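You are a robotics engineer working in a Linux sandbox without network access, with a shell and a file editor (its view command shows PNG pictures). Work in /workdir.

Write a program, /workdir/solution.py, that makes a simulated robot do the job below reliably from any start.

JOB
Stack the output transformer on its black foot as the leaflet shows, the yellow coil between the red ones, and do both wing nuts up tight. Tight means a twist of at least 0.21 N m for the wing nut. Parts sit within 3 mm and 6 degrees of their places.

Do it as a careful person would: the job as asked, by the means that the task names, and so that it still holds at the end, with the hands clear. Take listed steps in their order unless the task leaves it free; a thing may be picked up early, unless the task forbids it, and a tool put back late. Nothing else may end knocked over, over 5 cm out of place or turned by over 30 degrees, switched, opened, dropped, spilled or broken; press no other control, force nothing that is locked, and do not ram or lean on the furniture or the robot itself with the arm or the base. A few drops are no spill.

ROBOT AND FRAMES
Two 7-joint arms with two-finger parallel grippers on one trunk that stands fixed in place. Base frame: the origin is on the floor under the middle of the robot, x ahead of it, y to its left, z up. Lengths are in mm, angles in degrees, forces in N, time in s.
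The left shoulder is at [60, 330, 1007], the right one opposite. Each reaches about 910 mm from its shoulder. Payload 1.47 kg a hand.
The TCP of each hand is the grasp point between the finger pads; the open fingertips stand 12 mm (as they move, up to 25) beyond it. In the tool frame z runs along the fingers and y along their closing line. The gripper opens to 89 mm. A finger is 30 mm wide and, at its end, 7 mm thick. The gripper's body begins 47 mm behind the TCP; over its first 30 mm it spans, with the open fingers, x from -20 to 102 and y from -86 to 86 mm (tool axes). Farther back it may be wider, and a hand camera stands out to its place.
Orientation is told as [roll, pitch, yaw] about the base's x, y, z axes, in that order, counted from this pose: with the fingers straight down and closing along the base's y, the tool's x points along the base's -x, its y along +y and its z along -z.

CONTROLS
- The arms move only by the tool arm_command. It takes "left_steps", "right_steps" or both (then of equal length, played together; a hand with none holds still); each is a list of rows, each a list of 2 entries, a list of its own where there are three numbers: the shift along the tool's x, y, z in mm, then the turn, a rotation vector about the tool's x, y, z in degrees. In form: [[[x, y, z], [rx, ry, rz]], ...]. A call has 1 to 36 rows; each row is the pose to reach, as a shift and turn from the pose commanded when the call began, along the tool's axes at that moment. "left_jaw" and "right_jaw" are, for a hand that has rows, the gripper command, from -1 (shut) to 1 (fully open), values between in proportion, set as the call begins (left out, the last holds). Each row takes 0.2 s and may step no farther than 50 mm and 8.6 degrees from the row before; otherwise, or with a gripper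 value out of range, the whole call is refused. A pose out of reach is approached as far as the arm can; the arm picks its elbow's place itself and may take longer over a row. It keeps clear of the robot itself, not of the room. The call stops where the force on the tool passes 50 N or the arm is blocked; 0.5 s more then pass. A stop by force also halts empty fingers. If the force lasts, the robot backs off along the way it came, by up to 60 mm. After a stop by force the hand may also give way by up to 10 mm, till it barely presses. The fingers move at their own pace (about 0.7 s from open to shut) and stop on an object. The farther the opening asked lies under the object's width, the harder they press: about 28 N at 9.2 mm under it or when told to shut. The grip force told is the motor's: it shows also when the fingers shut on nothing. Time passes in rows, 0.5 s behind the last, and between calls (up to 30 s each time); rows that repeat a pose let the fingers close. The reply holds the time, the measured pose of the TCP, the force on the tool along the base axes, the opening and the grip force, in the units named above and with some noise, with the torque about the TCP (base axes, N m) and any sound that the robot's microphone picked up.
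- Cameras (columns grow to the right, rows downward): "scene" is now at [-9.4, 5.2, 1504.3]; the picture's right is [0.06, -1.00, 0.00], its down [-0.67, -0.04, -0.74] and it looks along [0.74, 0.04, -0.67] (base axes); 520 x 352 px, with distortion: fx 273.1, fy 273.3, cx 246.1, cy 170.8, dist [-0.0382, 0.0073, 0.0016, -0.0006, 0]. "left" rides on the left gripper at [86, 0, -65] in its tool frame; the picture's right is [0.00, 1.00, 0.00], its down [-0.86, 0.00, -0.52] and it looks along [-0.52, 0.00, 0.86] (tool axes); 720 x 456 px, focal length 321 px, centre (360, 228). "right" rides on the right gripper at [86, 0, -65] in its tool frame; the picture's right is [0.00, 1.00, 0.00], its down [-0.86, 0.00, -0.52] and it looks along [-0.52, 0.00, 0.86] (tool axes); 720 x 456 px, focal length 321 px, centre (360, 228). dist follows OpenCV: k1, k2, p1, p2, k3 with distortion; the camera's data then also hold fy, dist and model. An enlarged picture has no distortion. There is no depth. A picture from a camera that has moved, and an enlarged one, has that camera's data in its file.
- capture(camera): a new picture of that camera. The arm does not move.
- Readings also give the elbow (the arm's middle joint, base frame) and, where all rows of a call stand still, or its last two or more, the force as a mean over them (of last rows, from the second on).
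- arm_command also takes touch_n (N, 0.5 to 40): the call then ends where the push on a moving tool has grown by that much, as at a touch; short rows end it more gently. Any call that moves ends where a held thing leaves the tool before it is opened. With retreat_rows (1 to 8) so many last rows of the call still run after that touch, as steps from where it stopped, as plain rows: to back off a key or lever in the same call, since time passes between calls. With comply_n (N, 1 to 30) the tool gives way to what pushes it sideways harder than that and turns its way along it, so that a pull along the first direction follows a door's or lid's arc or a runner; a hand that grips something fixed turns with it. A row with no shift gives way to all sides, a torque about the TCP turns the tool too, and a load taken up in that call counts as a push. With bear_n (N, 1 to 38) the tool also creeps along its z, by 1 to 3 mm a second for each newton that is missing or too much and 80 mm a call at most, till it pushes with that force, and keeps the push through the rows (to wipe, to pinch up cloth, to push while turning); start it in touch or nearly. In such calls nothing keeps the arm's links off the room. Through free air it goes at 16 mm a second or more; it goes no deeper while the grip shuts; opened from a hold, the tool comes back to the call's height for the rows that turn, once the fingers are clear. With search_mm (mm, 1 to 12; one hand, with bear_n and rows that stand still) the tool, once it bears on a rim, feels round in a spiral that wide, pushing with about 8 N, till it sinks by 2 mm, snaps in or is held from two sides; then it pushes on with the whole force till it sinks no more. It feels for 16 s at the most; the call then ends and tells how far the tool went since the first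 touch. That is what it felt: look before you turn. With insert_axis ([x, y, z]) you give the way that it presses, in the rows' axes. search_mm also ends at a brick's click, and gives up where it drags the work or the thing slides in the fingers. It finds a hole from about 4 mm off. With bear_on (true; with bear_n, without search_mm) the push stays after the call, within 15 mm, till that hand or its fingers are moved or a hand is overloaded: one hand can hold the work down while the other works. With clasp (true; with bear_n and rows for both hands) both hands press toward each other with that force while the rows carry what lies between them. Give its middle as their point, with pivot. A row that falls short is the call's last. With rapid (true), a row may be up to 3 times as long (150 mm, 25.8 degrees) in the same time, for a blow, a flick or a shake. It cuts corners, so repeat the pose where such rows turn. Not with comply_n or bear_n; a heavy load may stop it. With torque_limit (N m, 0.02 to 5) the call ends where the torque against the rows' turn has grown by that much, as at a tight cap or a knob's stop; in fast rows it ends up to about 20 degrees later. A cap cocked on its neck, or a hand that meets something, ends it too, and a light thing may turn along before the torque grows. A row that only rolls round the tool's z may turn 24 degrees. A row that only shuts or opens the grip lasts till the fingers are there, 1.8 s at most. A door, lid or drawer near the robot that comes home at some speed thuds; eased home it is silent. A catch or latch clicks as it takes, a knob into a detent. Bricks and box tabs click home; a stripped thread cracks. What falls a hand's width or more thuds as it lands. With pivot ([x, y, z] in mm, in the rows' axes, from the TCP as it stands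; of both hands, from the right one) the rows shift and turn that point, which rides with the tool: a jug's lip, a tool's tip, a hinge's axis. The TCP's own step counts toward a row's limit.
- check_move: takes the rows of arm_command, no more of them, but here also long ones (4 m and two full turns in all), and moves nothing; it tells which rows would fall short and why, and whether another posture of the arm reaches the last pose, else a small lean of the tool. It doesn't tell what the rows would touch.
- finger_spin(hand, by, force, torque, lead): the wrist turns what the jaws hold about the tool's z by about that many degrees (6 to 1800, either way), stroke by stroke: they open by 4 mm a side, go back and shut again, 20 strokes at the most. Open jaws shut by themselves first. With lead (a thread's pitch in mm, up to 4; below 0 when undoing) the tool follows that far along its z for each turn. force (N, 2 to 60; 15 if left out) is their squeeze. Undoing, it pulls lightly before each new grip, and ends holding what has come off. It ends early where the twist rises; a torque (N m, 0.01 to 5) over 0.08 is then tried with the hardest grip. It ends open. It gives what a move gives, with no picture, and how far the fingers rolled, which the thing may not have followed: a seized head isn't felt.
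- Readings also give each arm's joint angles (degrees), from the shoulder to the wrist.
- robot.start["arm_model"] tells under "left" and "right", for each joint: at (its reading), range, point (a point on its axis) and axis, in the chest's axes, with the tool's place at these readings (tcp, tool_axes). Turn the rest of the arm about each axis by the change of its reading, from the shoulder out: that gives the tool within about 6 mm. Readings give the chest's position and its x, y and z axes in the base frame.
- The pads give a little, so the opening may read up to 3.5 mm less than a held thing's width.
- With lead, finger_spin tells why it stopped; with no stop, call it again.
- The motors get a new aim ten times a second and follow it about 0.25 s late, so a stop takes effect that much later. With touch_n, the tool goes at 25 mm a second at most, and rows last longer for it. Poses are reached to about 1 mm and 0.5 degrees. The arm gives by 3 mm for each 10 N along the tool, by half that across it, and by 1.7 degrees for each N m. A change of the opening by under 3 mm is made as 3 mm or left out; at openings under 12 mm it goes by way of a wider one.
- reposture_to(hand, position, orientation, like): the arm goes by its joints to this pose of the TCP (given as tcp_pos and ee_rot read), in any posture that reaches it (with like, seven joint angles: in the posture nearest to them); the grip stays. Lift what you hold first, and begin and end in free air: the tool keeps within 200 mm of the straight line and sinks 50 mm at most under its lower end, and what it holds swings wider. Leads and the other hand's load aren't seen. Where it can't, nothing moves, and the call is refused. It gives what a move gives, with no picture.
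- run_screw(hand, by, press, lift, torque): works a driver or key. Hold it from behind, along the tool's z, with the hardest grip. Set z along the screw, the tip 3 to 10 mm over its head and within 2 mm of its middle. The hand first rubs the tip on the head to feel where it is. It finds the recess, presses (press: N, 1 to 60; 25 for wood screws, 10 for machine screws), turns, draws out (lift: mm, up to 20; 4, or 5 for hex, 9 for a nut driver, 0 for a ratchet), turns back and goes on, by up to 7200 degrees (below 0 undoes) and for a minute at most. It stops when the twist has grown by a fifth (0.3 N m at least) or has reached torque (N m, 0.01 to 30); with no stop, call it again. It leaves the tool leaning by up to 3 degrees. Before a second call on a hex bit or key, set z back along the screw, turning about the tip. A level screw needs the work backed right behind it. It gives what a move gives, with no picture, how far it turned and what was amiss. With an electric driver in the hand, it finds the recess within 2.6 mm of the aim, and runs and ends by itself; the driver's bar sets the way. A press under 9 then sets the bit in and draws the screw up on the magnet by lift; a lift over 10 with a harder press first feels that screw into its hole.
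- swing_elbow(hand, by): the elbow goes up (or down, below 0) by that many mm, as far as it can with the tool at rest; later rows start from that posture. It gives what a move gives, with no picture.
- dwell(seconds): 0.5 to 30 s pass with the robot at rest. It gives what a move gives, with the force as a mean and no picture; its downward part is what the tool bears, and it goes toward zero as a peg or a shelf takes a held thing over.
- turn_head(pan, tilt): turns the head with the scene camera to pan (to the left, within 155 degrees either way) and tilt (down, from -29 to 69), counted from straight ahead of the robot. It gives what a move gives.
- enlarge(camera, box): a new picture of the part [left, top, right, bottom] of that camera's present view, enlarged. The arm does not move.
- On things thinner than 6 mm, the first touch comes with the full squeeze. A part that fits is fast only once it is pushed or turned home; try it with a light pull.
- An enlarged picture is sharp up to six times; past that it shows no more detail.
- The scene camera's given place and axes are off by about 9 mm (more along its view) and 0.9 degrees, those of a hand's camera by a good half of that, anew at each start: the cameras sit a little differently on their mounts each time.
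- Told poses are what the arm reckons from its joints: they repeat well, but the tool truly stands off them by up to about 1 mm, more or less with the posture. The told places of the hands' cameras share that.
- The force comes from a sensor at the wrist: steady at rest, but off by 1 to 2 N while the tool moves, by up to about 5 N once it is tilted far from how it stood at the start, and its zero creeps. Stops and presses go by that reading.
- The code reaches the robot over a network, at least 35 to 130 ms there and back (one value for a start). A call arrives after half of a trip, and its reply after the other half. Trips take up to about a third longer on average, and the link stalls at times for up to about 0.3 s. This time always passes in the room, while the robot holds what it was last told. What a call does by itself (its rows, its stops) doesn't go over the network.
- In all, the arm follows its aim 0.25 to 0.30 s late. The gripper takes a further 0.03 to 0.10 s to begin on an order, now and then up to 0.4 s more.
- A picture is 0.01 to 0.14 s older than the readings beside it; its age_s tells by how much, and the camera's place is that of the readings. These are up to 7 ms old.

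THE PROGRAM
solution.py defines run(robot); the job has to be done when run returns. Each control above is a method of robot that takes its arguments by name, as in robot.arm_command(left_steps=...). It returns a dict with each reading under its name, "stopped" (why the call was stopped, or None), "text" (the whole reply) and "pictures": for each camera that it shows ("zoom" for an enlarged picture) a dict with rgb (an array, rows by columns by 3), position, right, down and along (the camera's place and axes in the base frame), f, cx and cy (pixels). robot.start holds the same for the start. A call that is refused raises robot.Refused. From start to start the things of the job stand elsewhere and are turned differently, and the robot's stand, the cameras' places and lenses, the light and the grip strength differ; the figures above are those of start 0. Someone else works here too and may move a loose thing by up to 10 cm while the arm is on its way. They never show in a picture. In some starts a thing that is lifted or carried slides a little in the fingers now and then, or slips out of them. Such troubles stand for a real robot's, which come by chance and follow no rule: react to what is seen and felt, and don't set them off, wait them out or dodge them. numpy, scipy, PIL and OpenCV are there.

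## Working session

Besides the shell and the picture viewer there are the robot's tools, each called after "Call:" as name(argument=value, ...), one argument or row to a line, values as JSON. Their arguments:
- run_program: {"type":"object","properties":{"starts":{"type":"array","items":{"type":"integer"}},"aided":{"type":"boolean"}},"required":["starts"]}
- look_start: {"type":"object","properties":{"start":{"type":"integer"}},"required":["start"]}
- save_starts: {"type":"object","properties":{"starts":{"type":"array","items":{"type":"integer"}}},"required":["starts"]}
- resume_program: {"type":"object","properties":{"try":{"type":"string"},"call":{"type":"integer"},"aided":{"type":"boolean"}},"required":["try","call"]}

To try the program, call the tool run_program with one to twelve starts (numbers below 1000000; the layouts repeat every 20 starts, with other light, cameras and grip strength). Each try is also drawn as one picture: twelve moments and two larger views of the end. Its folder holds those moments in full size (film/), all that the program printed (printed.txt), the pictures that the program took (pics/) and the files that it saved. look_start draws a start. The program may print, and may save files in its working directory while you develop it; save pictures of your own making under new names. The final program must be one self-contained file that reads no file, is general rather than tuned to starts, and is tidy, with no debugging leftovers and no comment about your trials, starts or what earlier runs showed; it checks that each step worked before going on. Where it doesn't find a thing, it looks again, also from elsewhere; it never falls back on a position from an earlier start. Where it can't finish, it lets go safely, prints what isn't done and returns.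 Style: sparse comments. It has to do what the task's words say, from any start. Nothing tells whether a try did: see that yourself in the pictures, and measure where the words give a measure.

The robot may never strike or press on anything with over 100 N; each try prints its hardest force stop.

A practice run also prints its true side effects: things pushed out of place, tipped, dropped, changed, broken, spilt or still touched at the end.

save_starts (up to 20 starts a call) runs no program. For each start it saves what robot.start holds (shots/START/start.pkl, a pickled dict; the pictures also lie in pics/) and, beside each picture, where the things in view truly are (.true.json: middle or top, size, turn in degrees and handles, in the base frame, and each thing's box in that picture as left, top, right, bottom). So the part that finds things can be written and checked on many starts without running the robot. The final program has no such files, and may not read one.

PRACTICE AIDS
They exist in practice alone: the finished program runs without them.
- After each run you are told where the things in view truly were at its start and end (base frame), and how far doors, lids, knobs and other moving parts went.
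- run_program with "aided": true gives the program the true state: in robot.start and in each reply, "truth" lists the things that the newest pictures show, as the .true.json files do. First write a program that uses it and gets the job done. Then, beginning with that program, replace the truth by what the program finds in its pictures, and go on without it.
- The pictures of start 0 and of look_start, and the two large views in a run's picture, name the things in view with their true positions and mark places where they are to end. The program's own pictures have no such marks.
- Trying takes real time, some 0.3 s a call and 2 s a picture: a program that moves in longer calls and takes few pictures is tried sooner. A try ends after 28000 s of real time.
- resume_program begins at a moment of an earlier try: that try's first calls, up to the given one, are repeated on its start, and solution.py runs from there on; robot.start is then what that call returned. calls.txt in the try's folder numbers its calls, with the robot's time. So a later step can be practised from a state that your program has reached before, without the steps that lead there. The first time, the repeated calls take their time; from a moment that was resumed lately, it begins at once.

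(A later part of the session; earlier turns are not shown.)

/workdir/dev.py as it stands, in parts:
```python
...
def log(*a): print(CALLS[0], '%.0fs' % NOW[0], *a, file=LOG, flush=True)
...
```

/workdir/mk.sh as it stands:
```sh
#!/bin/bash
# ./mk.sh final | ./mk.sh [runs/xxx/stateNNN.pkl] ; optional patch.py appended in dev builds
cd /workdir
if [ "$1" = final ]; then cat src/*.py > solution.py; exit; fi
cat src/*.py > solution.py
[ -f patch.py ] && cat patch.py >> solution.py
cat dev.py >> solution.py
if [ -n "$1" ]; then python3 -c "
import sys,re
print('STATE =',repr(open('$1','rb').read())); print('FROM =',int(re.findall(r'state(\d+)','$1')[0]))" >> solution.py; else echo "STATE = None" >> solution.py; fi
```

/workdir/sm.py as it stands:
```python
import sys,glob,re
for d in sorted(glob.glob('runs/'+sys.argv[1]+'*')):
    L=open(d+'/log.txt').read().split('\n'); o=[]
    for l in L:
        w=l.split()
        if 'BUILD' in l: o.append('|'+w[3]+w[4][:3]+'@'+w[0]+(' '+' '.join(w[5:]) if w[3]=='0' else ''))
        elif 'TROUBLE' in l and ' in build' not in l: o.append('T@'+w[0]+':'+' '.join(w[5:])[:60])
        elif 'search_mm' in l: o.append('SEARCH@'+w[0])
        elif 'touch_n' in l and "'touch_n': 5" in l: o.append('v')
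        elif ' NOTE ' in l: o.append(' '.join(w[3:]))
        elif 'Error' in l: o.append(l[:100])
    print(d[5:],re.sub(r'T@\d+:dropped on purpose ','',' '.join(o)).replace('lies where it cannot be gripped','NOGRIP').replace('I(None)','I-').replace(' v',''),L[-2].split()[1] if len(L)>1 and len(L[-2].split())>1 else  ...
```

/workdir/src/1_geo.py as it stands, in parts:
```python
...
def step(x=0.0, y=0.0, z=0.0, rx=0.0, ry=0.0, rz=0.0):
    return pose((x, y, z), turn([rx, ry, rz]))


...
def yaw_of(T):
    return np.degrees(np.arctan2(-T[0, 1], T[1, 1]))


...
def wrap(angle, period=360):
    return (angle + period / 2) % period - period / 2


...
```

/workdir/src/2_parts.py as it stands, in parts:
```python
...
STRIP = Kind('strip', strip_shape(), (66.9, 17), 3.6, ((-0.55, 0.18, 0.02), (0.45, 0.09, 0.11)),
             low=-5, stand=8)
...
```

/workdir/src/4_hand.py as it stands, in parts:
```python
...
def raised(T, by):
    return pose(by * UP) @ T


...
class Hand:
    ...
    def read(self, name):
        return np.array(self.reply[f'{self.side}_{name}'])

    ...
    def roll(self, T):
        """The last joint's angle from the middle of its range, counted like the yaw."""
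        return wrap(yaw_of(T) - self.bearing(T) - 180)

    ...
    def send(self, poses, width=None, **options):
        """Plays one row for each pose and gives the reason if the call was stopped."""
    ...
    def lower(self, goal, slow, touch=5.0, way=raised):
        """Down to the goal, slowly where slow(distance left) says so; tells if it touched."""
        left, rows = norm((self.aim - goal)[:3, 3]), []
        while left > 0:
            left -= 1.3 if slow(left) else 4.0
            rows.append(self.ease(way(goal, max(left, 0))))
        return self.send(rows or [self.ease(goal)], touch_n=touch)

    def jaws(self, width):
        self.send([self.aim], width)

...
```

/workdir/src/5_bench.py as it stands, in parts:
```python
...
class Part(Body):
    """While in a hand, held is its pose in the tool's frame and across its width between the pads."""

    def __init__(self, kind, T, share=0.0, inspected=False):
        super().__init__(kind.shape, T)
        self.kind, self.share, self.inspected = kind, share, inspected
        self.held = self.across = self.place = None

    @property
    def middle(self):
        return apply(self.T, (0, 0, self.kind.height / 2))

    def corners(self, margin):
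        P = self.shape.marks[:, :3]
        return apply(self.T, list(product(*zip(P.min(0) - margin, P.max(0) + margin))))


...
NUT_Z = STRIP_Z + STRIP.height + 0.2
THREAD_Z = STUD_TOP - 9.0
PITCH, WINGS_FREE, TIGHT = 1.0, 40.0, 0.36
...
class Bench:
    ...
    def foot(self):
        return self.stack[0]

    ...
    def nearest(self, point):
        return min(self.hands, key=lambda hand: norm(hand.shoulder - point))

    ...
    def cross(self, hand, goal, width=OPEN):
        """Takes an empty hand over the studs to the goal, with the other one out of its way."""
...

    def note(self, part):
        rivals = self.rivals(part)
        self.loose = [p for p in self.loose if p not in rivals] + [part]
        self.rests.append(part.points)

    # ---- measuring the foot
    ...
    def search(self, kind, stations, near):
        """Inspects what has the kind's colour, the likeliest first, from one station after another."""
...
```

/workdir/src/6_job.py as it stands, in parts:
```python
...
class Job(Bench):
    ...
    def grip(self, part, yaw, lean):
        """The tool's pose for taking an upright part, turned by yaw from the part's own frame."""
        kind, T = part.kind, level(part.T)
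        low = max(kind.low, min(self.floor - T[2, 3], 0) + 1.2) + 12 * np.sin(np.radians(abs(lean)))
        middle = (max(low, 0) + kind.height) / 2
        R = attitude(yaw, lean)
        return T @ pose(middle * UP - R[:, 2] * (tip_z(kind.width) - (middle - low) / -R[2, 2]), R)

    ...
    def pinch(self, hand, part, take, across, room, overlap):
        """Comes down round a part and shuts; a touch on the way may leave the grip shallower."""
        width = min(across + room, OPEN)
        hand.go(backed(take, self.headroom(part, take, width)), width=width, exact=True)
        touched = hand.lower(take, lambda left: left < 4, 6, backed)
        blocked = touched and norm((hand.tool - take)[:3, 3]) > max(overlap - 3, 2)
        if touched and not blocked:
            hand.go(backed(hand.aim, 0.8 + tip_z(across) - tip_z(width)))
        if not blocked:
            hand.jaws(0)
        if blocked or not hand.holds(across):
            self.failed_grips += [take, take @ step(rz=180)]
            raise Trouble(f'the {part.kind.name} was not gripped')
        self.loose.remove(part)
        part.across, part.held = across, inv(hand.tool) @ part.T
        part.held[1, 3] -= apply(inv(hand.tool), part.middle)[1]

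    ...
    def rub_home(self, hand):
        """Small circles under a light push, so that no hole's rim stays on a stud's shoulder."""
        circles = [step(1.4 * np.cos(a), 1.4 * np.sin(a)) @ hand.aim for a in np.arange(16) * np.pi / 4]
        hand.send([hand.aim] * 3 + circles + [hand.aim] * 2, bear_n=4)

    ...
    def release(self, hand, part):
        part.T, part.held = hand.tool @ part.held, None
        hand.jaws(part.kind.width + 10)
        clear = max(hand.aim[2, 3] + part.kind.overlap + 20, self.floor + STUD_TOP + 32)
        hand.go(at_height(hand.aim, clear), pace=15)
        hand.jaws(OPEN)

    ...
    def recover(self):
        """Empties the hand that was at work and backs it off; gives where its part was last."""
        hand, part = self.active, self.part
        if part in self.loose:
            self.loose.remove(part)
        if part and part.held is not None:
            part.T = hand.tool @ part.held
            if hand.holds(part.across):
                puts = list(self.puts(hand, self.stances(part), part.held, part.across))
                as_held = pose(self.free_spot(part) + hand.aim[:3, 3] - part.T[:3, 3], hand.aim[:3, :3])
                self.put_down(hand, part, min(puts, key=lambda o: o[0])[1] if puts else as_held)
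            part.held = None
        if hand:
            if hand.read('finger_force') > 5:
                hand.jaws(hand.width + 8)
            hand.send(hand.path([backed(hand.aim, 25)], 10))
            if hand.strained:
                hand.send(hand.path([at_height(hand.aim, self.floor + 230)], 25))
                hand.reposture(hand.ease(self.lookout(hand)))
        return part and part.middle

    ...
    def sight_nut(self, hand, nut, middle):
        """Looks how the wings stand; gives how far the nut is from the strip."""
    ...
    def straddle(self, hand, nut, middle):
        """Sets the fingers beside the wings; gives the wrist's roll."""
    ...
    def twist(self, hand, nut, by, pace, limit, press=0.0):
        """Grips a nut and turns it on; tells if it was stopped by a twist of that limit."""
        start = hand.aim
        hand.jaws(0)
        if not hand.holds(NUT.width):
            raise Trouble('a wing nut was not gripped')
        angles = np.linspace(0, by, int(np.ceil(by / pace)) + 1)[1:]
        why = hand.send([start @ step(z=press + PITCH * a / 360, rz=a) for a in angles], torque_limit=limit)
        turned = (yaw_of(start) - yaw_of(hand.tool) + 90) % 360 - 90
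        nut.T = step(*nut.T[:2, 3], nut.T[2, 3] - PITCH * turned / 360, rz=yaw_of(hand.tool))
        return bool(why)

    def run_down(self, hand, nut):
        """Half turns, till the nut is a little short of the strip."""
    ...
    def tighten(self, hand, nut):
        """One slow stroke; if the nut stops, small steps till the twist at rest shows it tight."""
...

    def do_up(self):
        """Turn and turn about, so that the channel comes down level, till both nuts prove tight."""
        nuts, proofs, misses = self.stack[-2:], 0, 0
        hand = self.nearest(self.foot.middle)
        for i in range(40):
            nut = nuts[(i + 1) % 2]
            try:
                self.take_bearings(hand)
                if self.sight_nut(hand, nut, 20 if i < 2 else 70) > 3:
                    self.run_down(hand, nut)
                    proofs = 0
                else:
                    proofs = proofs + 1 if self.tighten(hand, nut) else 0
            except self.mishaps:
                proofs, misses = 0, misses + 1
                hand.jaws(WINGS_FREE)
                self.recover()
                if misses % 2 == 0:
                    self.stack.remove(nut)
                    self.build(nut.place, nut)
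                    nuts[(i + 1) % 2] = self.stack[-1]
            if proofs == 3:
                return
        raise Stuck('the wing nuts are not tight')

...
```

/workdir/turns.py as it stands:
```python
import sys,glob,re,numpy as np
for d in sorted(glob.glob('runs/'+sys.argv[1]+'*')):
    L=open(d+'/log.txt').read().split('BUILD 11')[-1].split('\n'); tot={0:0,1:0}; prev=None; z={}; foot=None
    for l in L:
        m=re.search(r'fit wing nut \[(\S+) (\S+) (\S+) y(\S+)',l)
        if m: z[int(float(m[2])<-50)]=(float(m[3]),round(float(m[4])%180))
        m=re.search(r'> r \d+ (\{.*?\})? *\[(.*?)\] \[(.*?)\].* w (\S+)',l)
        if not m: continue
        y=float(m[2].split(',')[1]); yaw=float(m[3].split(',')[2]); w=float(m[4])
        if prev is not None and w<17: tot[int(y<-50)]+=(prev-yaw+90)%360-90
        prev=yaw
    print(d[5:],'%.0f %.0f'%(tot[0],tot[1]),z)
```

Call:
resume_program(
  try="028_start50",
  call=166,
  aided=true,
)

```text
start 50: the program ran to its end; ended at 317 s after 5 calls; force stops 0; side effects: none; picture: runs/033_start50/film.png
truly, at the start (base frame, mm): three-legged iron core middle [756.0, 170.0, 782.0], turned -90.0 degrees; red coil middle [706.0, 305.0, 763.0], turned -90.0 degrees; yellow coil middle [788.0, 305.0, 763.0], turned -90.0 degrees; red coil middle [624.0, 305.0, 763.0], turned -90.0 degrees; iron bar middle [656.0, 170.0, 771.0], turned -90.0 degrees; steel clamp channel middle [711.0, -260.0, 768.0], turned -90.0 degrees; terminal strip middle [781.0, -260.0, 770.0], turned -90.0 degrees; white collar middle [641.0, -230.0, 764.0], turned -90.0 degrees; white collar middle [641.0, -290.0, 764.0], turned -90.0 degrees; wing nut middle [691.0, -410.0, 766.0], turned -20.0 degrees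; wing nut middle [771.0, -410.0, 766.0], turned 10.0 degrees; transformer foot middle [696.0, -50.0, 808.0], turned -90.0 degrees; transformer board middle [686.0, -50.0, 758.0], turned -90.0 degrees
truly, at the end (base frame, mm): three-legged iron core middle [696.0, -51.0, 786.0], turned -90.0 degrees; red coil middle [696.0, -51.0, 804.0], turned -90.0 degrees; yellow coil middle [696.0, -51.0, 792.0], turned -89.0 degrees; red coil middle [695.0, -51.0, 780.0], turned -90.0 degrees; steel clamp channel middle [696.0, -50.0, 821.0], turned -90.0 degrees; terminal strip middle [696.0, -50.0, 847.0], turned -90.0 degrees; white collar middle [697.0, 4.0, 834.0], turned -60.0 degrees; transformer foot middle [696.0, -50.0, 808.0], turned -90.0 degrees; transformer board middle [686.0, -50.0, 758.0], turned -90.0 degrees; teal t-shirt middle [684.0, 491.0, 789.0], its own corners (two of the hem, then the upper outer ends) [[692.0, 398.0, 748.0], [665.0, 502.0, 747.0], [813.0, 411.0, 757.0], [624.0, 422.0, 746.0]], the middle of its top edge [716.0, 602.0, 750.0], 12% lying open; leaflet middle [1057.0, 22.0, 878.0], turned -84.0 degrees
0], 'yaw': -90.0, 'tilt': 0, 'foot_top_z': [761.0, 812.0]}, {'name': 'red coil', 'centre': [696.0, -51.0, 804.0], 'yaw': -90.0, 'tilt': 0, 'foot_top_z': [798.0, 810.0]}, {'name': 'yellow coil', 'centre': [696.0, -51.0, 792.0], 'yaw': -89.0, 'tilt': 0, 'foot_top_z': [786.0, 798.0]}, {'name': 'red coil', 'centre': [695.0, -51.0, 780.0], 'yaw': -90.0, 'tilt': 0, 'foot_top_z': [774.0, 786.0]}, {'name': 'steel clamp channel', 'centre': [696.0, -50.0, 821.0], 'yaw': -90.0, 'tilt': 0, 'foot_top_z': [815.0, 827.0]}, {'name': 'terminal strip', 'centre': [697.0, -50.0, 847.0], 'yaw': -90.0, 'tilt': 2, 'foot_top_z': [841.0, 853.0]}, {'name': 'white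 collar', 'centre': [697.0, 4.0, 835.0], 'yaw': -60.0, 'tilt': 1, 'foot_top_z': [827.0, 842.0]}, {'name': 'white collar', 'centre': [697.0, -104.0, 835.0], 'yaw': -86.0, 'tilt': 1, 'foot_top_z': [827.0, 842.0]}, {'name': 'transformer foot', 'centre': [696.0, -50.0, 808.0], 'yaw': -90.0, 'tilt': 0, 'foot_top_z': [757.0, 860.0]}, {'name': 'transformer board', 'centre': [686.0, -50.0, 758.0], 'yaw': -90.0, 'tilt': 0, 'foot_top_z': [745.0, 771.0]}, {'name': 'leaflet', 'centre': [1057.0, 22.0, 878.0], 'yaw': -84.0, 'tilt': 0, 'foot_top_z': [745.0, 1010.0]}]
open [697.0, -50.9, 859.2] [{'name': 'three-legged iron core', 'centre': [696.0, -51.0, 786.0], 'yaw': -90.0, 'tilt': 0, 'foot_top_z': [761.0, 812.0]}, {'name': 'red coil', 'centre': [696.0, -51.0, 804.0], 'yaw': -90.0, 'tilt': 0, 'foot_top_z': [798.0, 810.0]}, {'name': 'yellow coil', 'centre': [696.0, -51.0, 792.0], 'yaw': -89.0, 'tilt': 0, 'foot_top_z': [786.0, 798.0]}, {'name': 'red coil', 'centre': [695.0, -51.0, 780.0], 'yaw': -90.0, 'tilt': 0, 'foot_top_z': [774.0, 786.0]}, {'name': 'steel clamp channel', 'centre': [696.0, -50.0, 821.0], 'yaw': -90.0, 'tilt': 0, 'foot_top_z': [815.0, 827.0]}, {'name': 'terminal strip', 'centre': [696.0, -50.0, 847.0], 'yaw': -90.0, 'tilt': 0, 'foot_top_z': [841.0, 852.0]}, {'name': 'white collar', 'centre': [697.0, 4.0, 834.0], 'yaw': -60.0, 'tilt': 0, 'foot_top_z': [827.0, 841.0]}, {'name': 'white collar', 'centre': [696.0, -104.0, 834.0], 'yaw': -86.0, 'tilt': 0, 'foot_top_z': [827.0, 841.0]}, {'name': 'transformer foot', 'centre': [696.0, -50.0, 808.0], 'yaw': -90.0, 'tilt': 0, 'foot_top_z': [757.0, 860.0]}, {'name': 'transformer board', 'centre': [686.0, -50.0, 758.0], 'yaw': -90.0, 'tilt': 0, 'foot_top_z': [745.0, 771.0]}, {'name': 'leaflet', 'centre': [1057.0, 22.0, 878.0], 'yaw':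 -84.0, 'tilt': 0, 'foot_top_z': [745.0, 1010.0]}]
```

```bash
cd /workdir && ./mk.sh
```

```text
(no output)
```

```bash
cd /workdir && cat > solution.py <<'E'
def run(robot):
    for c in 'right','scene':
        print([(x['name'][:9],x['centre'][:2],x['tilt'],x['foot_top_z']) for x in robot.capture(camera=c)['truth'] if any(n in x['name'] for n in ('strip','collar','nut','channel'))])
E
```

```text
(no output)
```

Call:
resume_program(
  try="028_start50",
  call=170,
  aided=true,
)

```text
start 50: the program ran to its end; ended at 315 s after 2 calls; force stops 0; side effects: none; picture: runs/034_start50/film.png
truly, at the start (base frame, mm): three-legged iron core middle [756.0, 170.0, 782.0], turned -90.0 degrees; red coil middle [706.0, 305.0, 763.0], turned -90.0 degrees; yellow coil middle [788.0, 305.0, 763.0], turned -90.0 degrees; red coil middle [624.0, 305.0, 763.0], turned -90.0 degrees; iron bar middle [656.0, 170.0, 771.0], turned -90.0 degrees; steel clamp channel middle [711.0, -260.0, 768.0], turned -90.0 degrees; terminal strip middle [781.0, -260.0, 770.0], turned -90.0 degrees; white collar middle [641.0, -230.0, 764.0], turned -90.0 degrees; white collar middle [641.0, -290.0, 764.0], turned -90.0 degrees; wing nut middle [691.0, -410.0, 766.0], turned -20.0 degrees; wing nut middle [771.0, -410.0, 766.0], turned 10.0 degrees; transformer foot middle [696.0, -50.0, 808.0], turned -90.0 degrees; transformer board middle [686.0, -50.0, 758.0], turned -90.0 degrees
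truly, at the end (base frame, mm): three-legged iron core middle [696.0, -51.0, 786.0], turned -90.0 degrees; red coil middle [696.0, -51.0, 804.0], turned -90.0 degrees; yellow coil middle [696.0, -51.0, 792.0], turned -89.0 degrees; red coil middle [695.0, -51.0, 780.0], turned -90.0 degrees; steel clamp channel middle [696.0, -50.0, 821.0], turned -90.0 degrees; terminal strip middle [696.0, -49.0, 847.0], turned -90.0 degrees; white collar middle [696.0, 4.0, 834.0], turned -60.0 degrees; wing nut middle [771.0, -410.0, 766.0], turned 10.0 degrees; transformer foot middle [696.0, -50.0, 808.0], turned -90.0 degrees; transformer board middle [686.0, -50.0, 758.0], turned -90.0 degrees; teal t-shirt middle [684.0, 491.0, 789.0], its own corners (two of the hem, then the upper outer ends) [[692.0, 398.0, 748.0], [665.0, 502.0, 747.0], [813.0, 411.0, 757.0], [624.0, 422.0, 746.0]], the middle of its top edge [716.0, 602.0, 750.0], 12% lying open; leaflet middle [1057.0, 22.0, 878.0], turned -84.0 degrees
[('steel cla', [696.0, -50.0], 0, [815.0, 827.0]), ('terminal ', [696.0, -49.0], 0, [842.0, 853.0]), ('white col', [696.0, 4.0], 0, [827.0, 841.0]), ('white col', [697.0, -104.0], 0, [827.0, 841.0]), ('wing nut', [771.0, -410.0], 0, [757.0, 774.0])]
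[('steel cla', [696.0, -50.0], 0, [815.0, 827.0]), ('terminal ', [696.0, -49.0], 0, [842.0, 853.0]), ('white col', [696.0, 4.0], 0, [827.0, 841.0]), ('wing nut', [771.0, -410.0], 0, [757.0, 774.0])]
```

```bash
cd /workdir && ./mk.sh
```

```text
(no output)
```

```bash
cd /workdir && python3 - <<'E'
p='src/6_job.py'; s=open(p).read()
s=s.replace("""        angles = np.linspace(0, by, int(np.ceil(by / pace)) + 1)[1:]
""","""        angles = np.linspace(0, by, int(np.ceil(abs(by) / pace)) + 1)[1:]
""")
s=s.replace("""        turned = (yaw_of(start) - yaw_of(hand.tool) + 90) % 360 - 90
        nut.T = step(*nut.T[:2, 3], nut.T[2, 3] - PITCH * turned / 360, rz=yaw_of(hand.tool))
""","""        travel = PITCH / 360 * (by / 2 + wrap(yaw_of(start) - yaw_of(hand.tool) - by / 2))
        nut.T = step(*nut.T[:2, 3], nut.T[2, 3] - travel, rz=yaw_of(hand.tool))
        nut.travel += travel
""")
s=s.replace('''    def do_up(self):
        """Turn and turn about, so that the channel comes down level, till both nuts prove tight."""
        nuts, proofs, misses = self.stack[-2:], 0, 0
''','''    def reseat_strip(self, hand, nuts):
        """Slackens both nuts and rubs the strip down onto the collars."""
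        for nut in nuts + nuts:
            self.sight_nut(hand, nut, -70)
            self.straddle(hand, nut, -70)
            self.twist(hand, nut, -135, 8, 0.9)
            hand.jaws(WINGS_FREE)
        strip = next(p for p in self.stack if p.kind is STRIP)
        take = min((self.grip(strip, yaw, 0) for yaw in (0, 180)), key=lambda T: abs(hand.roll(T)))
        self.cross(hand, raised(take, 35))
        self.pinch(hand, strip, take, STRIP.width, 14, STRIP.overlap)
        self.rub_home(hand)
        self.release(hand, strip)

    def do_up(self):
        """Turn and turn about, so that the channel comes down level, till both nuts prove tight."""
        nuts, proofs, misses, reseated = self.stack[-2:], 0, 0, False
''')
s=s.replace("""                    proofs = proofs + 1 if self.tighten(hand, nut) else 0
""","""                    proofs = proofs + 1 if self.tighten(hand, nut) else 0
                if proofs == 3 and not reseated and min(n.travel for n in nuts) < THREAD_Z - NUT_Z - 0.3:
                    proofs, reseated = 0, True
                    self.reseat_strip(hand, nuts)
""")
s=s.replace("""        self.loose.remove(part)
        part.across, part.held""","""        self.forget(part)
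        part.across, part.held""")
s=s.replace("""        if part in self.loose:
            self.loose.remove(part)
""","""        self.forget(part)
""")
s=s.replace("""                    self.loose.remove(part)
                else:""","""                    self.forget(part)
                else:""")
open(p,'w').write(s)
p='src/5_bench.py'; s=open(p).read()
s=s.replace("""    def note(self, part):
        rivals = self.rivals(part)
        self.loose = [p for p in self.loose if p not in rivals] + [part]
        self.rests.append(part.points)
""","""    def forget(self, *parts):
        self.loose = [p for p in self.loose if p not in parts]

    def note(self, part):
        self.forget(*self.rivals(part))
        self.loose.append(part)
        self.rests.append(part.points)
""")
s=s.replace('''    """While in a hand, held is its pose in the tool's frame and across its width between the pads."""
''','''    """While in a hand, held is its pose in the tool's frame and across its width between the pads.
    travel is how far a nut has been screwed down."""
''')
s=s.replace("""        self.held = self.across = self.place = None
""","""        self.held, self.across, self.place, self.travel = None, None, None, 0.0
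""")
open(p,'w').write(s)
E
printf '\n\nPart.travel = 0.0\n' > patch.py; ./mk.sh runs/028_start50/state237.pkl; rm patch.py
```

```text
(no output)
```

Call:
resume_program(
  try="028_start50",
  call=237,
)

```text
start 50: the program ran to its end; ended at 1035 s after 316 calls; force stops 0; side effects: none; picture: runs/035_start50/film.png
truly, at the start (base frame, mm): three-legged iron core middle [756.0, 170.0, 782.0], turned -90.0 degrees; red coil middle [706.0, 305.0, 763.0], turned -90.0 degrees; yellow coil middle [788.0, 305.0, 763.0], turned -90.0 degrees; red coil middle [624.0, 305.0, 763.0], turned -90.0 degrees; iron bar middle [656.0, 170.0, 771.0], turned -90.0 degrees; steel clamp channel middle [711.0, -260.0, 768.0], turned -90.0 degrees; terminal strip middle [781.0, -260.0, 770.0], turned -90.0 degrees; white collar middle [641.0, -230.0, 764.0], turned -90.0 degrees; white collar middle [641.0, -290.0, 764.0], turned -90.0 degrees; wing nut middle [691.0, -410.0, 766.0], turned -20.0 degrees; wing nut middle [771.0, -410.0, 766.0], turned 10.0 degrees; transformer foot middle [696.0, -50.0, 808.0], turned -90.0 degrees; transformer board middle [686.0, -50.0, 758.0], turned -90.0 degrees
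truly, at the end (base frame, mm): three-legged iron core middle [696.0, -51.0, 786.0], turned -90.0 degrees; red coil middle [695.0, -52.0, 804.0], turned -90.0 degrees; yellow coil middle [695.0, -51.0, 792.0], turned -90.0 degrees; red coil middle [695.0, -51.0, 780.0], turned -90.0 degrees; iron bar middle [808.0, -49.0, 763.0], turned -97.0 degrees; steel clamp channel middle [696.0, -51.0, 816.0], turned -90.0 degrees; terminal strip middle [696.0, -50.0, 841.0], turned -90.0 degrees; wing nut middle [695.0, -105.0, 854.0], turned 31.0 degrees; wing nut middle [696.0, 3.0, 854.0], turned 150.0 degrees; teal t-shirt middle [684.0, 491.0, 789.0], its own corners (two of the hem, then the upper outer ends) [[692.0, 398.0, 748.0], [665.0, 502.0, 747.0], [813.0, 411.0, 757.0], [624.0, 422.0, 746.0]], the middle of its top edge [716.0, 602.0, 750.0], 12% lying open; folded teal t-shirt middle [713.0, -626.0, 774.0], turned -91.0 degrees; folded teal t-shirt middle [715.0, -626.0, 754.0], turned -93.0 degrees; transformer foot middle [696.0, -51.0, 808.0], turned -90.0 degrees; transformer board middle [686.0, -50.0, 758.0], turned -90.0 degrees
```

```bash
cd /workdir && ./mk.sh; python3 sm.py 035; python3 turns.py 035; awk '$1>=389 && $1<=432' runs/035_start50/log.txt | grep 'torque_limit\|bear_n\|TROUBLE\|pinch' | sed 's/stopped in row/STOP/; s/(right hand).*//; s/right_//; s/   > r//' | cut -c1-150
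```

```text
035_start50 |11up@237 T@238:the right arm fell short T@244:a wing nut was not seen on its stud |10win@246 I- I- I- I(0.89,0) T@311:a wing nut was not seen on its stud R T@367:a wing nut was not seen on its stud |10win@369 I- I- I- I(0.64,1) SEARCH@408 t R T t T t T T T 1035s
035_start50 2260 2167 {0: (845.7, 150), 1: (845.7, 47)}
398 783s   pinch [691.9 -411.0 783.4 y158.9 t0.0] [13.6  14.    7.45]
408 807s  5 {'bear_n': 6, 'search_mm': 2, 'insert_axis': [0.0, 0.0, 1.0]} [695.6, -104.7, 877.5] [0.1, 1.1, -150.8] F [1.9, -1.0, -0.4] Tz -0.02 w 13.
418 826s  35 {'torque_limit': 0.25} [695.3, 3.1, 873.3] [-1.2, 1.9, 176.2] F [-1.3, -0.1, -0.3] Tz 0.04 w 13.7 
426 836s  5 {'torque_limit': 0.15} [696.0, -104.8, 878.1] [-0.1, -0.1, 109.3] F [0.2, -1.1, 1.6] Tz -0.01 w 13.7 
430 843s  8 {'torque_limit': 0.15} [695.8, -104.5, 877.5] [-0.1, 0.1, 109.4] F [0.5, -0.2, 1.8] Tz 0.03 w 13.7 
```

```bash
cd /workdir && head -12 runs/035_start50/log.txt | cut -c1-250; head -5 runs/035_start50/calls.txt; sed -n '200,240p' runs/028_start50/calls.txt | tr '\n' ';'; echo; sed -n '200,240p' runs/035_start50/calls.txt | tr '\n' ';'
```

```text
237 0s BUILD 11 up
238 463s    > r 4 {'right_jaw': 1.0} [662.4, -6.8, 1005.1] [0.6, 1.3, -127.2] F [-0.6, -1.0, 0.0] Tz 0.0 w 88.8 
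238 463s TROUBLE in sight_nut the right arm fell short
239 464s    > r 1 {'right_jaw': -0.1} [662.4, -6.8, 1005.0] [0.6, 1.3, -127.2] F [-0.5, -0.7, -0.2] Tz 0.0 w 40.0 
240 465s    > r 3  [661.8, -7.0, 1029.5] [2.1, 4.0, -127.1] F [-0.5, -1.0, -0.2] Tz 0.01 w 40.0 
241 466s    > r 2  [661.2, -6.2, 988.0] [2.1, 4.6, -127.1] F [-0.4, -1.0, 0.1] Tz 0.0 w 40.0 
242 469s    > r 0  [662.0, -248.5, 997.7] [0.0, 21.9, -179.9] F [-0.5, -0.6, -0.2] Tz 0.03 w 40.0 
243 472s    > r 7 {'right_jaw': 1.0} [695.6, -0.1, 910.2] [0.1, 3.7, -150.0] F [-0.6, -0.5, -0.1] Tz -0.01 w 88.8 
244 472s      fit wing nut [697.3 3.4 850.4 y-88.0 t0.0] 0.27 z244
244 472s TROUBLE in sight_nut a wing nut was not seen on its stud
245 474s    > r 1 {'right_jaw': -0.1} [695.8, 1.7, 911.1] [0.1, 3.8, -150.0] F [-0.6, -0.8, -0.3] Tz 0.0 w 39.6 
246 475s    > r 3  [694.7, 1.4, 935.4] [0.2, 4.9, -150.0] F [-0.5, -0.8, -0.2] Tz 0.0 w 39.6 
1 1.2 s arm_command
2 4.6 s arm_command
3 9.4 s reposture_to
4 10.3 s arm_command
5 10.4 s enlarge
200 383.1 s arm_command;201 383.1 s enlarge;202 386.4 s arm_command;203 386.4 s enlarge;204 389.6 s arm_command;205 389.6 s enlarge;206 402.4 s arm_command;207 402.4 s enlarge;208 404.1 s arm_command;209 406.1 s arm_command;210 407.3 s arm_command;211 408.7 s arm_command;212 412.1 s arm_command;213 413.0 s arm_command;214 414.2 s arm_command;215 415.4 s arm_command;216 416.4 s arm_command;217 416.4 s capture;218 419.6 s arm_command;219 419.7 s enlarge;220 422.9 s arm_command;221 422.9 s enlarge;222 426.1 s arm_command;223 426.2 s enlarge;224 439.5 s arm_command;225 439.5 s enlarge;226 441.2 s arm_command;227 443.4 s arm_command;228 444.6 s arm_command;229 445.9 s arm_command;230 452.1 s arm_command;231 452.2 s enlarge;232 454.1 s arm_command;233 456.8 s arm_command;234 457.8 s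 arm_command;235 458.9 s arm_command;236 460.1 s arm_command;237 460.2 s enlarge;238 461.6 s arm_command;239 461.7 s enlarge;240 463.1 s arm_command;
200 381.4 s arm_command;201 381.5 s enlarge;202 384.7 s arm_command;203 384.7 s enlarge;204 387.9 s arm_command;205 387.9 s enlarge;206 400.7 s arm_command;207 400.7 s enlarge;208 402.4 s arm_command;209 403.5 s arm_command;210 404.7 s arm_command;211 406.1 s arm_command;212 413.9 s arm_command;213 414.9 s arm_command;214 416.0 s arm_command;215 417.2 s arm_command;216 418.2 s arm_command;217 418.2 s capture;218 421.4 s arm_command;219 421.5 s enlarge;220 424.7 s arm_command;221 424.8 s enlarge;222 427.9 s arm_command;223 428.0 s enlarge;224 441.3 s arm_command;225 441.3 s enlarge;226 443.1 s arm_command;227 445.2 s arm_command;228 446.2 s arm_command;229 447.6 s arm_command;230 452.7 s arm_command;231 452.7 s enlarge;232 454.6 s arm_command;233 457.4 s arm_command;234 458.5 s arm_command;235 459.7 s arm_command;236 461.1 s arm_command;237 461.1 s enlarge;238 462.7 s arm_command;239 464.0 s arm_command;240 465.2 s arm_command;
```

View /workdir/runs/035_start50/film.png

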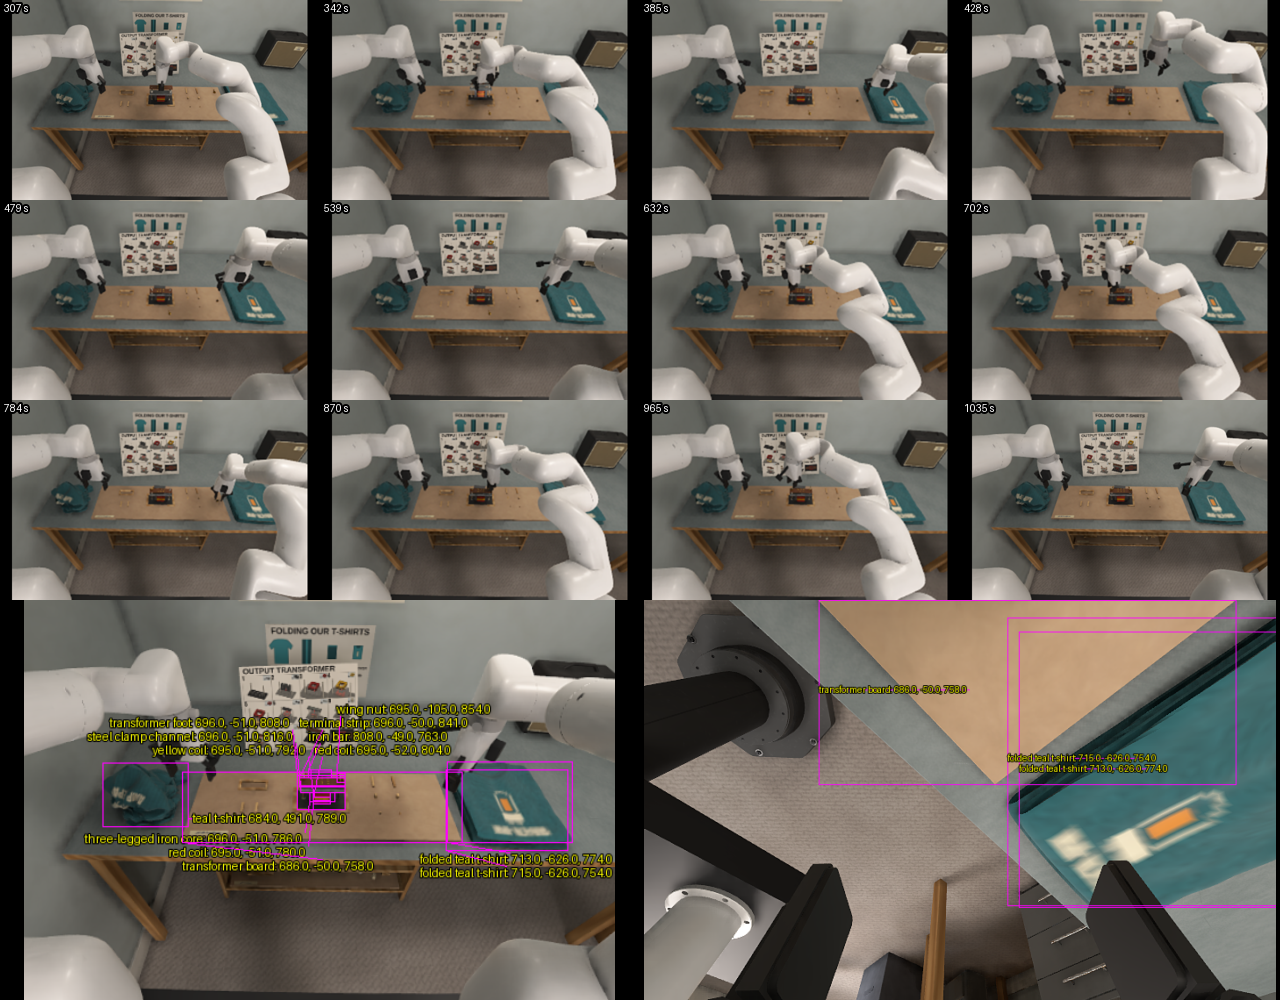

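```bash
cd /workdir; printf '\n\nPart.travel = 0.0\n' > patch.py; ./mk.sh runs/028_start50/state170.pkl; rm patch.py
```

```text
(no output)
```

Call:
resume_program(
  try="028_start50",
  call=170,
)

```text
start 50: the program ran to its end; ended at 1047 s after 442 calls; force stops 0; side effects: none; picture: runs/036_start50/film.png
truly, at the start (base frame, mm): three-legged iron core middle [756.0, 170.0, 782.0], turned -90.0 degrees; red coil middle [706.0, 305.0, 763.0], turned -90.0 degrees; yellow coil middle [788.0, 305.0, 763.0], turned -90.0 degrees; red coil middle [624.0, 305.0, 763.0], turned -90.0 degrees; iron bar middle [656.0, 170.0, 771.0], turned -90.0 degrees; steel clamp channel middle [711.0, -260.0, 768.0], turned -90.0 degrees; terminal strip middle [781.0, -260.0, 770.0], turned -90.0 degrees; white collar middle [641.0, -230.0, 764.0], turned -90.0 degrees; white collar middle [641.0, -290.0, 764.0], turned -90.0 degrees; wing nut middle [691.0, -410.0, 766.0], turned -20.0 degrees; wing nut middle [771.0, -410.0, 766.0], turned 10.0 degrees; transformer foot middle [696.0, -50.0, 808.0], turned -90.0 degrees; transformer board middle [686.0, -50.0, 758.0], turned -90.0 degrees
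truly, at the end (base frame, mm): three-legged iron core middle [695.0, -51.0, 786.0], turned -90.0 degrees; red coil middle [696.0, -52.0, 804.0], turned -90.0 degrees; yellow coil middle [696.0, -52.0, 792.0], turned -90.0 degrees; red coil middle [695.0, -52.0, 780.0], turned -90.0 degrees; steel clamp channel middle [696.0, -51.0, 821.0], turned -90.0 degrees; terminal strip middle [696.0, -50.0, 846.0], turned -90.0 degrees; wing nut middle [695.0, -105.0, 854.0], turned -51.0 degrees; wing nut middle [696.0, 3.0, 854.0], turned -40.0 degrees; teal t-shirt middle [684.0, 491.0, 789.0], its own corners (two of the hem, then the upper outer ends) [[692.0, 398.0, 748.0], [665.0, 502.0, 747.0], [813.0, 411.0, 757.0], [624.0, 422.0, 746.0]], the middle of its top edge [716.0, 602.0, 750.0], 12% lying open; folded teal t-shirt middle [707.0, -633.0, 774.0], turned -89.0 degrees; folded teal t-shirt middle [713.0, -628.0, 754.0], turned -91.0 degrees; transformer foot middle [696.0, -51.0, 808.0], turned -90.0 degrees; transformer board middle [686.0, -50.0, 758.0], turned -90.0 degrees
```

```bash
cd /workdir && ./mk.sh; python3 sm.py 036; python3 turns.py 036; grep -A60 -m3 'NOTE T' runs/036_start50/log.txt | grep "limit': 0.9\|bear_n\|TROUBLE\|pinch" | sed 's/stopped in row/STOP/; s/(right hand).*//; s/right_//; s/   > r//' | cut -c1-150
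```

```text
036_start50 |9win@170 |10win@185 I- I(0.87,1) T@206:stopped in row 8 (right hand): the held thing left the tool; I(0.87,0) |11up@231 R R T T T t t t t t t t t T t T t T T T 1047s
036_start50 3063 3079 {1: (845.0, 138), 0: (846.5, 142)}
388 678s  17 {'torque_limit': 0.9} [695.9, 3.0, 874.1] [1.3, -2.2, 1.0] F [4.8, 0.1, -0.2] Tz -0.03 w 12.9 
396 697s  17 {'torque_limit': 0.9} [696.1, -104.8, 874.1] [0.1, 0.0, -116.6] F [-0.1, -1.3, -0.2] Tz -0.04 w 12.9 
404 710s  17 {'torque_limit': 0.9} [695.2, 3.2, 874.9] [2.3, 0.1, -61.5] F [-2.2, -0.4, -0.8] Tz -0.02 w 13.7 
412 728s  17 {'torque_limit': 0.9} [695.9, -104.8, 873.9] [0.0, -0.2, -178.7] F [-2.5, -0.1, 0.3] Tz -0.03 w 13.7 
415 734s   pinch [697.6 -49.9 862.0 y-90.1 t0.0] [34.  14.   8.6]
419 743s  21 {'bear_n': 4} [696.9, -50.0, 861.9] [0.1, 0.0, -90.0] F [-1.7, -2.1, 4.6] Tz 0.03 w 34.0 
```

```bash
cd /workdir && cat > tq.py <<'E'
import sys,re
for d in sys.argv[1:]:
    L=open('runs/'+d+'/log.txt').read().split('BUILD 11')[-1].split('NOTE R')[-1].split('\n'); o=[]; on=0; print(d)
    for l in L:
        m=re.search(r'fit wing nut \[(\S+) (\S+) (\S+) y(\S+)',l)
        if m: o=['R' if float(m[2])<-50 else 'L','seen %.0f'%((float(m[4])+90)%180-90)]
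        if 'NOTE' in l: print('  ',' '.join(o),l[-1])
        m=re.search(r'> r \d+ (\{.*?\})? *\[(.*?)\] \[(.*?)\].* Tz (\S+) w (\S+)',l)
        if m and float(m[5])<17: o.append('%.0f:%s'%((float(m[3].split(',')[2])+90)%180-90,m[4]))
E
python3 tq.py 027_start38 028_start44 031_start50 035_start50
```

```text
027_start38
   R seen -67 -67:0.01 -27:0.02 t
   L seen -44 -44:-0.01 -4:0.08 t
   R seen -25 -25:0.0 15:0.03 t
   L seen 14 14:0.0 -19:-0.08 -19:0.13 -21:0.14 -22:0.14 -23:0.15 -24:0.17 -25:0.21 -27:0.2 -28:0.19 -29:0.22 -30:0.23 -31:0.23 -32:0.24 -34:0.25 -35:0.26 t
   R seen 25 25:-0.02 -35:-0.12 -36:0.13 -37:0.16 -38:0.12 -39:0.16 -40:0.17 -42:0.15 -43:0.16 -44:0.14 -45:0.22 -46:0.17 -48:0.19 -49:0.19 -50:0.21 -52:0.22 t
   L seen -15 -15:0.0 -35:-0.18 -36:0.14 -37:0.26 -38:0.31 -39:0.35 -40:0.32 -41:0.37 -40:-0.09 T
   R seen -32 -32:-0.01 -53:-0.18 -54:0.09 -55:0.19 -56:0.25 -57:0.26 -58:0.27 -59:0.23 -61:0.21 -62:0.26 -63:0.25 -64:0.34 -65:0.31 -66:0.28 -68:0.34 -69:0.36 -68:-0.12 T
   L seen -23 -23:0.0 -41:-0.14 -42:0.17 -42:0.3 -44:0.35 -45:0.4 -44:-0.05 T
028_start44
   R seen -69 -69:0.0 -29:0.0 t
   L seen -44 -44:-0.01 -4:0.02 t
   R seen -28 -28:0.0 12:0.06 t
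   L seen -1 -1:-0.01 39:0.04 t
   R seen 13 13:-0.02 -42:-0.12 -43:0.22 -44:0.13 -45:0.18 -46:0.15 -48:0.14 -48:0.19 -50:0.16 -51:0.2 -52:0.2 -53:0.18 -55:0.18 -56:0.21 -57:0.24 -58:0.24 t
   L seen 43 44:-0.01 -12:-0.15 -13:0.12 -14:0.15 -15:0.15 -17:0.19 -18:0.2 -19:0.19 -20:0.21 -21:0.19 -23:0.21 -24:0.24 -25:0.22 -26:0.25 -27:0.25 -28:0.25 t
   R seen -39 -39:-0.01 -58:-0.19 -59:0.13 -60:0.21 -61:0.19 -62:0.29 -63:0.26 -65:0.31 -66:0.29 -67:0.32 -68:0.27 -69:0.35 -68:-0.11 T
   L seen -9 -9:-0.02 -29:-0.22 -30:0.03 -31:0.09 -32:0.18 -33:0.23 -34:0.28 -35:0.25 -36:0.35 -35:-0.1 T
   R seen -50 -50:-0.01 -69:-0.22 -70:0.1 -71:0.19 -72:0.27 -73:0.36 -72:-0.14 T
031_start50
   R seen -51 -52:0.0 -11:0.01 t
   L seen -44 -44:0.01 -4:0.06 t
   R seen -11 -11:0.0 29:0.06 t
   L seen 14 14:0.0 -29:-0.05 -30:0.17 -31:0.16 -32:0.21 -33:0.17 -34:0.19 -36:0.19 -37:0.22 -38:0.23 -39:0.26 -40:0.23 -41:0.24 -42:0.23 -44:0.33 -45:0.28 t
   R seen 46 46:-0.01 -17:-0.12 -18:0.12 -19:0.17 -20:0.18 -21:0.18 -23:0.16 -24:0.2 -25:0.17 -26:0.21 -27:0.21 -28:0.22 -30:0.2 -31:0.21 -32:0.21 -33:0.23 t
   L seen -25 -25:0.01 -46:-0.15 -46:0.09 -47:0.24 -48:0.31 -49:0.31 -50:0.36 -52:0.35 -53:0.4 -52:-0.02 T
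   R seen -14 -14:0.0 -34:-0.12 -35:0.0 -36:0.1 -37:0.24 -38:0.22 -39:0.24 -40:0.26 -42:0.26 -43:0.26 -44:0.27 -45:0.24 -46:0.26 -47:0.28 -49:0.34 -50:0.31 t
   L seen -32 -32:0.02 -52:-0.14 -53:0.19 -54:0.29 -55:0.36 -56:0.35 -57:0.48 -56:0.05 T
   R seen -30 -30:-0.01 -50:-0.18 -50:-0.01 -51:0.1 -52:0.23 -53:0.34 -54:0.38 -53:-0.1 T
   L seen -36 -36:0.01 -56:-0.14 -57:0.16 -58:0.24 -58:0.38 -57:-0.08 T
035_start50
   L seen -1 -1:0.0 -38:-0.07 -39:0.23 -40:0.25 -41:0.22 -42:0.2 -44:0.27 -45:0.31 -46:0.29 -47:0.28 -48:0.29 -49:0.48 -48:0.0 T
   R seen -52 -52:0.0 -12:0.01 t
   L seen -29 -29:0.0 -48:0.09 -49:0.4 -48:-0.02 T
   R seen -11 -11:0.0 29:0.16 t
   L seen -30 -30:0.0 -48:0.04 -49:0.35 -50:0.61 -49:0.05 T
   R seen 47 47:-0.01 22:-0.14 22:0.15 20:0.25 19:0.22 18:0.26 17:0.26 16:0.26 14:0.26 14:0.25 12:0.39 14:-0.07 T
   L seen -30 -29:0.01 -49:0.04 -49:0.37 -48:-0.12 T
```

```bash
cd /workdir && ls runs/028_start44/state* | tr '\n' ' '; cat > patch_tq.py <<'E'


Part.travel = 0.0
def curve(self, hand, nut, top, first=0):
    self.sight_nut(hand, nut, 70); y0 = yaw_of(nut.T)
    roll = self.straddle(hand, nut, 70); zero = hand.twist; start = hand.tool; o = []
    hand.jaws(18)
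    hand.send([hand.aim @ step(rz=a) for a in np.linspace(0, 20, 6)[1:]])
    for i in range(70):
        t = hand.twist - zero
        hand.send([hand.aim @ step(rz=3 if t < .05 else 1.5)] * 2)
        o.append('%.0f:%.2f' % (wrap(yaw_of(hand.tool), 180), hand.twist - zero))
        if 'crack' in hand.reply['text'] or 'sound' in hand.reply['text'].lower(): o.append(hand.reply['text'][-150:])
        if hand.twist - zero > top or hand.roll(hand.aim) < -160: break
    done = hand.twist - zero > top
    hand.send([hand.aim @ step(rz=-4)] * 2); hand.jaws(WINGS_FREE)
    self.sight_nut(hand, nut, 70)
    log('EXP', '%.0f' % nut.T[1, 3], 'from %.0f to %.0f' % (wrap(y0, 180), wrap(yaw_of(nut.T), 180)), ' '.join(o[-32:]))
    return done
_up = Job.do_up
def up(self):
    nuts = self.stack[-2:]; hand = self.nearest(self.foot.middle)
    if NOSTRIP:
        for nut in nuts:
            self.sight_nut(hand, nut, 20); self.run_down(hand, nut)
            for _ in range(7):
                if curve(self, hand, nut, 0.7): break
    else:
        _up(self)
        for top in (0.5, 0.7, 0.9):
            for nut in nuts: curve(self, hand, nut, top)
    for top in (1.3, 2.0): curve(self, hand, nuts[1], top)
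Job.do_up = up
_b = Job.build
def _build(self, place, lost=None):
    if not (NOSTRIP and place.kind is STRIP): _b(self, place, lost)
Job.build = _build
E
(cat patch_tq.py; echo 'NOSTRIP = True') > patch.py; ./mk.sh runs/028_start44/state145.pkl; rm patch.py
```

```text
runs/028_start44/state022.pkl runs/028_start44/state041.pkl runs/028_start44/state055.pkl runs/028_start44/state069.pkl runs/028_start44/state083.pkl runs/028_start44/state097.pkl runs/028_start44/state116.pkl runs/028_start44/state130.pkl runs/028_start44/state145.pkl runs/028_start44/state159.pkl runs/028_start44/state175.pkl runs/028_start44/state190.pkl 
```

Call:
resume_program(
  try="028_start44",
  call=145,
)

```text
start 44: the program ran to its end; ended at 1072 s after 562 calls; force stops 0; side effects: none; picture: runs/037_start44/film.png
truly, at the start (base frame, mm): three-legged iron core middle [756.0, 170.0, 782.0], turned -90.0 degrees; red coil middle [706.0, 305.0, 763.0], turned -90.0 degrees; yellow coil middle [788.0, 305.0, 763.0], turned -90.0 degrees; red coil middle [624.0, 305.0, 763.0], turned -90.0 degrees; iron bar middle [656.0, 170.0, 771.0], turned -90.0 degrees; steel clamp channel middle [711.0, -260.0, 768.0], turned -90.0 degrees; terminal strip middle [781.0, -260.0, 770.0], turned -90.0 degrees; white collar middle [641.0, -230.0, 764.0], turned -90.0 degrees; white collar middle [641.0, -290.0, 764.0], turned -90.0 degrees; wing nut middle [691.0, -410.0, 766.0], turned -20.0 degrees; wing nut middle [771.0, -410.0, 766.0], turned 10.0 degrees; transformer foot middle [696.0, -50.0, 808.0], turned -90.0 degrees; transformer board middle [686.0, -50.0, 758.0], turned -90.0 degrees
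truly, at the end (base frame, mm): three-legged iron core middle [696.0, -50.0, 786.0], turned -90.0 degrees; red coil middle [696.0, -51.0, 780.0], turned -90.0 degrees; yellow coil middle [696.0, -51.0, 792.0], turned -90.0 degrees; red coil middle [696.0, -51.0, 804.0], turned -90.0 degrees; iron bar middle [697.0, -50.0, 818.0], turned -90.0 degrees; steel clamp channel middle [697.0, -50.0, 821.0], turned -91.0 degrees; terminal strip middle [781.0, -260.0, 770.0], turned -90.0 degrees; white collar middle [696.0, -104.0, 834.0], turned -61.0 degrees; wing nut middle [696.0, -104.0, 854.0], turned 32.0 degrees; teal t-shirt middle [684.0, 491.0, 789.0], its own corners (two of the hem, then the upper outer ends) [[692.0, 398.0, 748.0], [665.0, 502.0, 747.0], [813.0, 411.0, 757.0], [624.0, 422.0, 746.0]], the middle of its top edge [716.0, 602.0, 750.0], 12% lying open; folded teal t-shirt middle [707.0, -633.0, 774.0], turned -89.0 degrees; folded teal t-shirt middle [713.0, -628.0, 754.0], turned -91.0 degrees; transformer foot middle [696.0, -50.0, 808.0], turned -91.0 degrees; transformer board middle [686.0, -50.0, 758.0], turned -90.0 degrees
```

```bash
cd /workdir && python3 sm.py 037; grep EXP runs/037_start44/log.txt | cut -c1-420; (cat patch_tq.py; echo 'NOSTRIP = False') > patch.py; ./mk.sh runs/028_start44/state145.pkl; rm patch.py
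```

```text
037_start44 |8str@145 |8win@145 |9win@160 SEARCH@172 |11up@176 R R 1072s
305 536s EXP 3 from -39 to -59 4:0.02 1:0.02 -2:0.01 -5:0.02 -8:0.02 -11:0.02 -14:0.01 -17:0.01 -20:0.01 -24:0.01 -26:0.01 -29:0.02 -32:0.02 -35:0.02 -38:0.02 -41:0.02 -44:0.02 -47:0.02 -51:0.01 -53:0.01 -56:0.02 -59:0.02 -62:0.01 -65:0.01 -69:0.02 -71:0.02 -74:0.01 -77:0.01 -80:0.02 -83:0.01 -86:0.02 -89:0.01
365 613s EXP 3 from -58 to 30 48:0.02 45:0.03 42:0.02 39:0.03 36:0.02 33:0.02 31:0.02 27:0.03 25:0.06 23:0.08 22:0.08 20:0.10 18:0.00 15:0.00 12:0.00 9:0.01 6:0.01 3:0.00 0:0.07 -1:0.06 -3:0.09 -3:0.55 -5:0.53 -6:0.57 -8:0.50 -9:0.47 -11:0.53 -12:0.52 -14:0.44 -15:0.51 -16:0.53 -18:0.75
494 799s EXP -105 from -69 to -89 -26:0.02 -29:0.02 -32:0.02 -35:0.02 -38:0.03 -41:0.02 -44:0.02 -47:0.02 -50:0.02 -53:0.02 -56:0.02 -59:0.03 -62:0.02 -65:0.02 -68:0.02 -71:0.02 -74:0.03 -77:0.02 -80:0.03 -83:0.02 -86:0.02 -89:0.01 88:0.02 85:0.02 82:0.02 79:0.02 76:0.02 73:0.02 70:0.01 67:0.02 64:0.02 61:0.03
544 864s EXP -105 from -88 to 29 48:0.03 44:0.03 42:0.03 39:0.03 36:0.03 33:0.03 29:0.03 27:0.04 24:0.06 22:0.07 21:0.09 19:0.00 16:0.01 13:0.11 12:0.13 10:0.00 7:0.00 4:0.00 1:0.02 -2:0.01 -4:0.37 -5:0.50 -7:0.59 -9:0.55 -10:0.54 -11:0.57 -13:0.54 -15:0.35 -16:0.54 -18:0.57 -19:0.58 -20:0.76
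625 967s EXP -105 from 29 to 52 -54:0.29 -56:0.28 -57:0.31 -59:0.23 -61:0.27 -62:0.27 -64:0.25 -65:0.24 -66:0.21 -68:0.19 -70:0.22 -71:0.18 -73:0.17 -74:0.12 -76:0.11 -77:0.09 -79:0.06 -80:0.04 -83:-0.01 -87:-0.06 -90:-0.18 87:-0.19 84:-0.23 81:-0.28 78:-0.09 76:-0.05 72:0.00 69:0.00 66:-0.01 63:0.00 60:0.00 57:0.00
706 1069s EXP -105 from 53 to 32 -38:0.53 -39:0.52 -41:0.44 -42:0.49 -44:0.45 -45:0.44 -47:0.42 -48:0.39 -50:0.38 -51:0.32 -53:0.29 -54:0.28 -56:0.27 -58:0.29 -59:0.29 -61:0.26 -62:0.23 -64:0.23 -65:0.24 -67:0.23 -68:0.23 -70:0.22 -71:0.19 -73:0.16 -74:0.13 -76:0.11 -77:0.09 -79:0.05 -80:0.02 -83:-0.03 -87:-0.06 -90:-0.13
```

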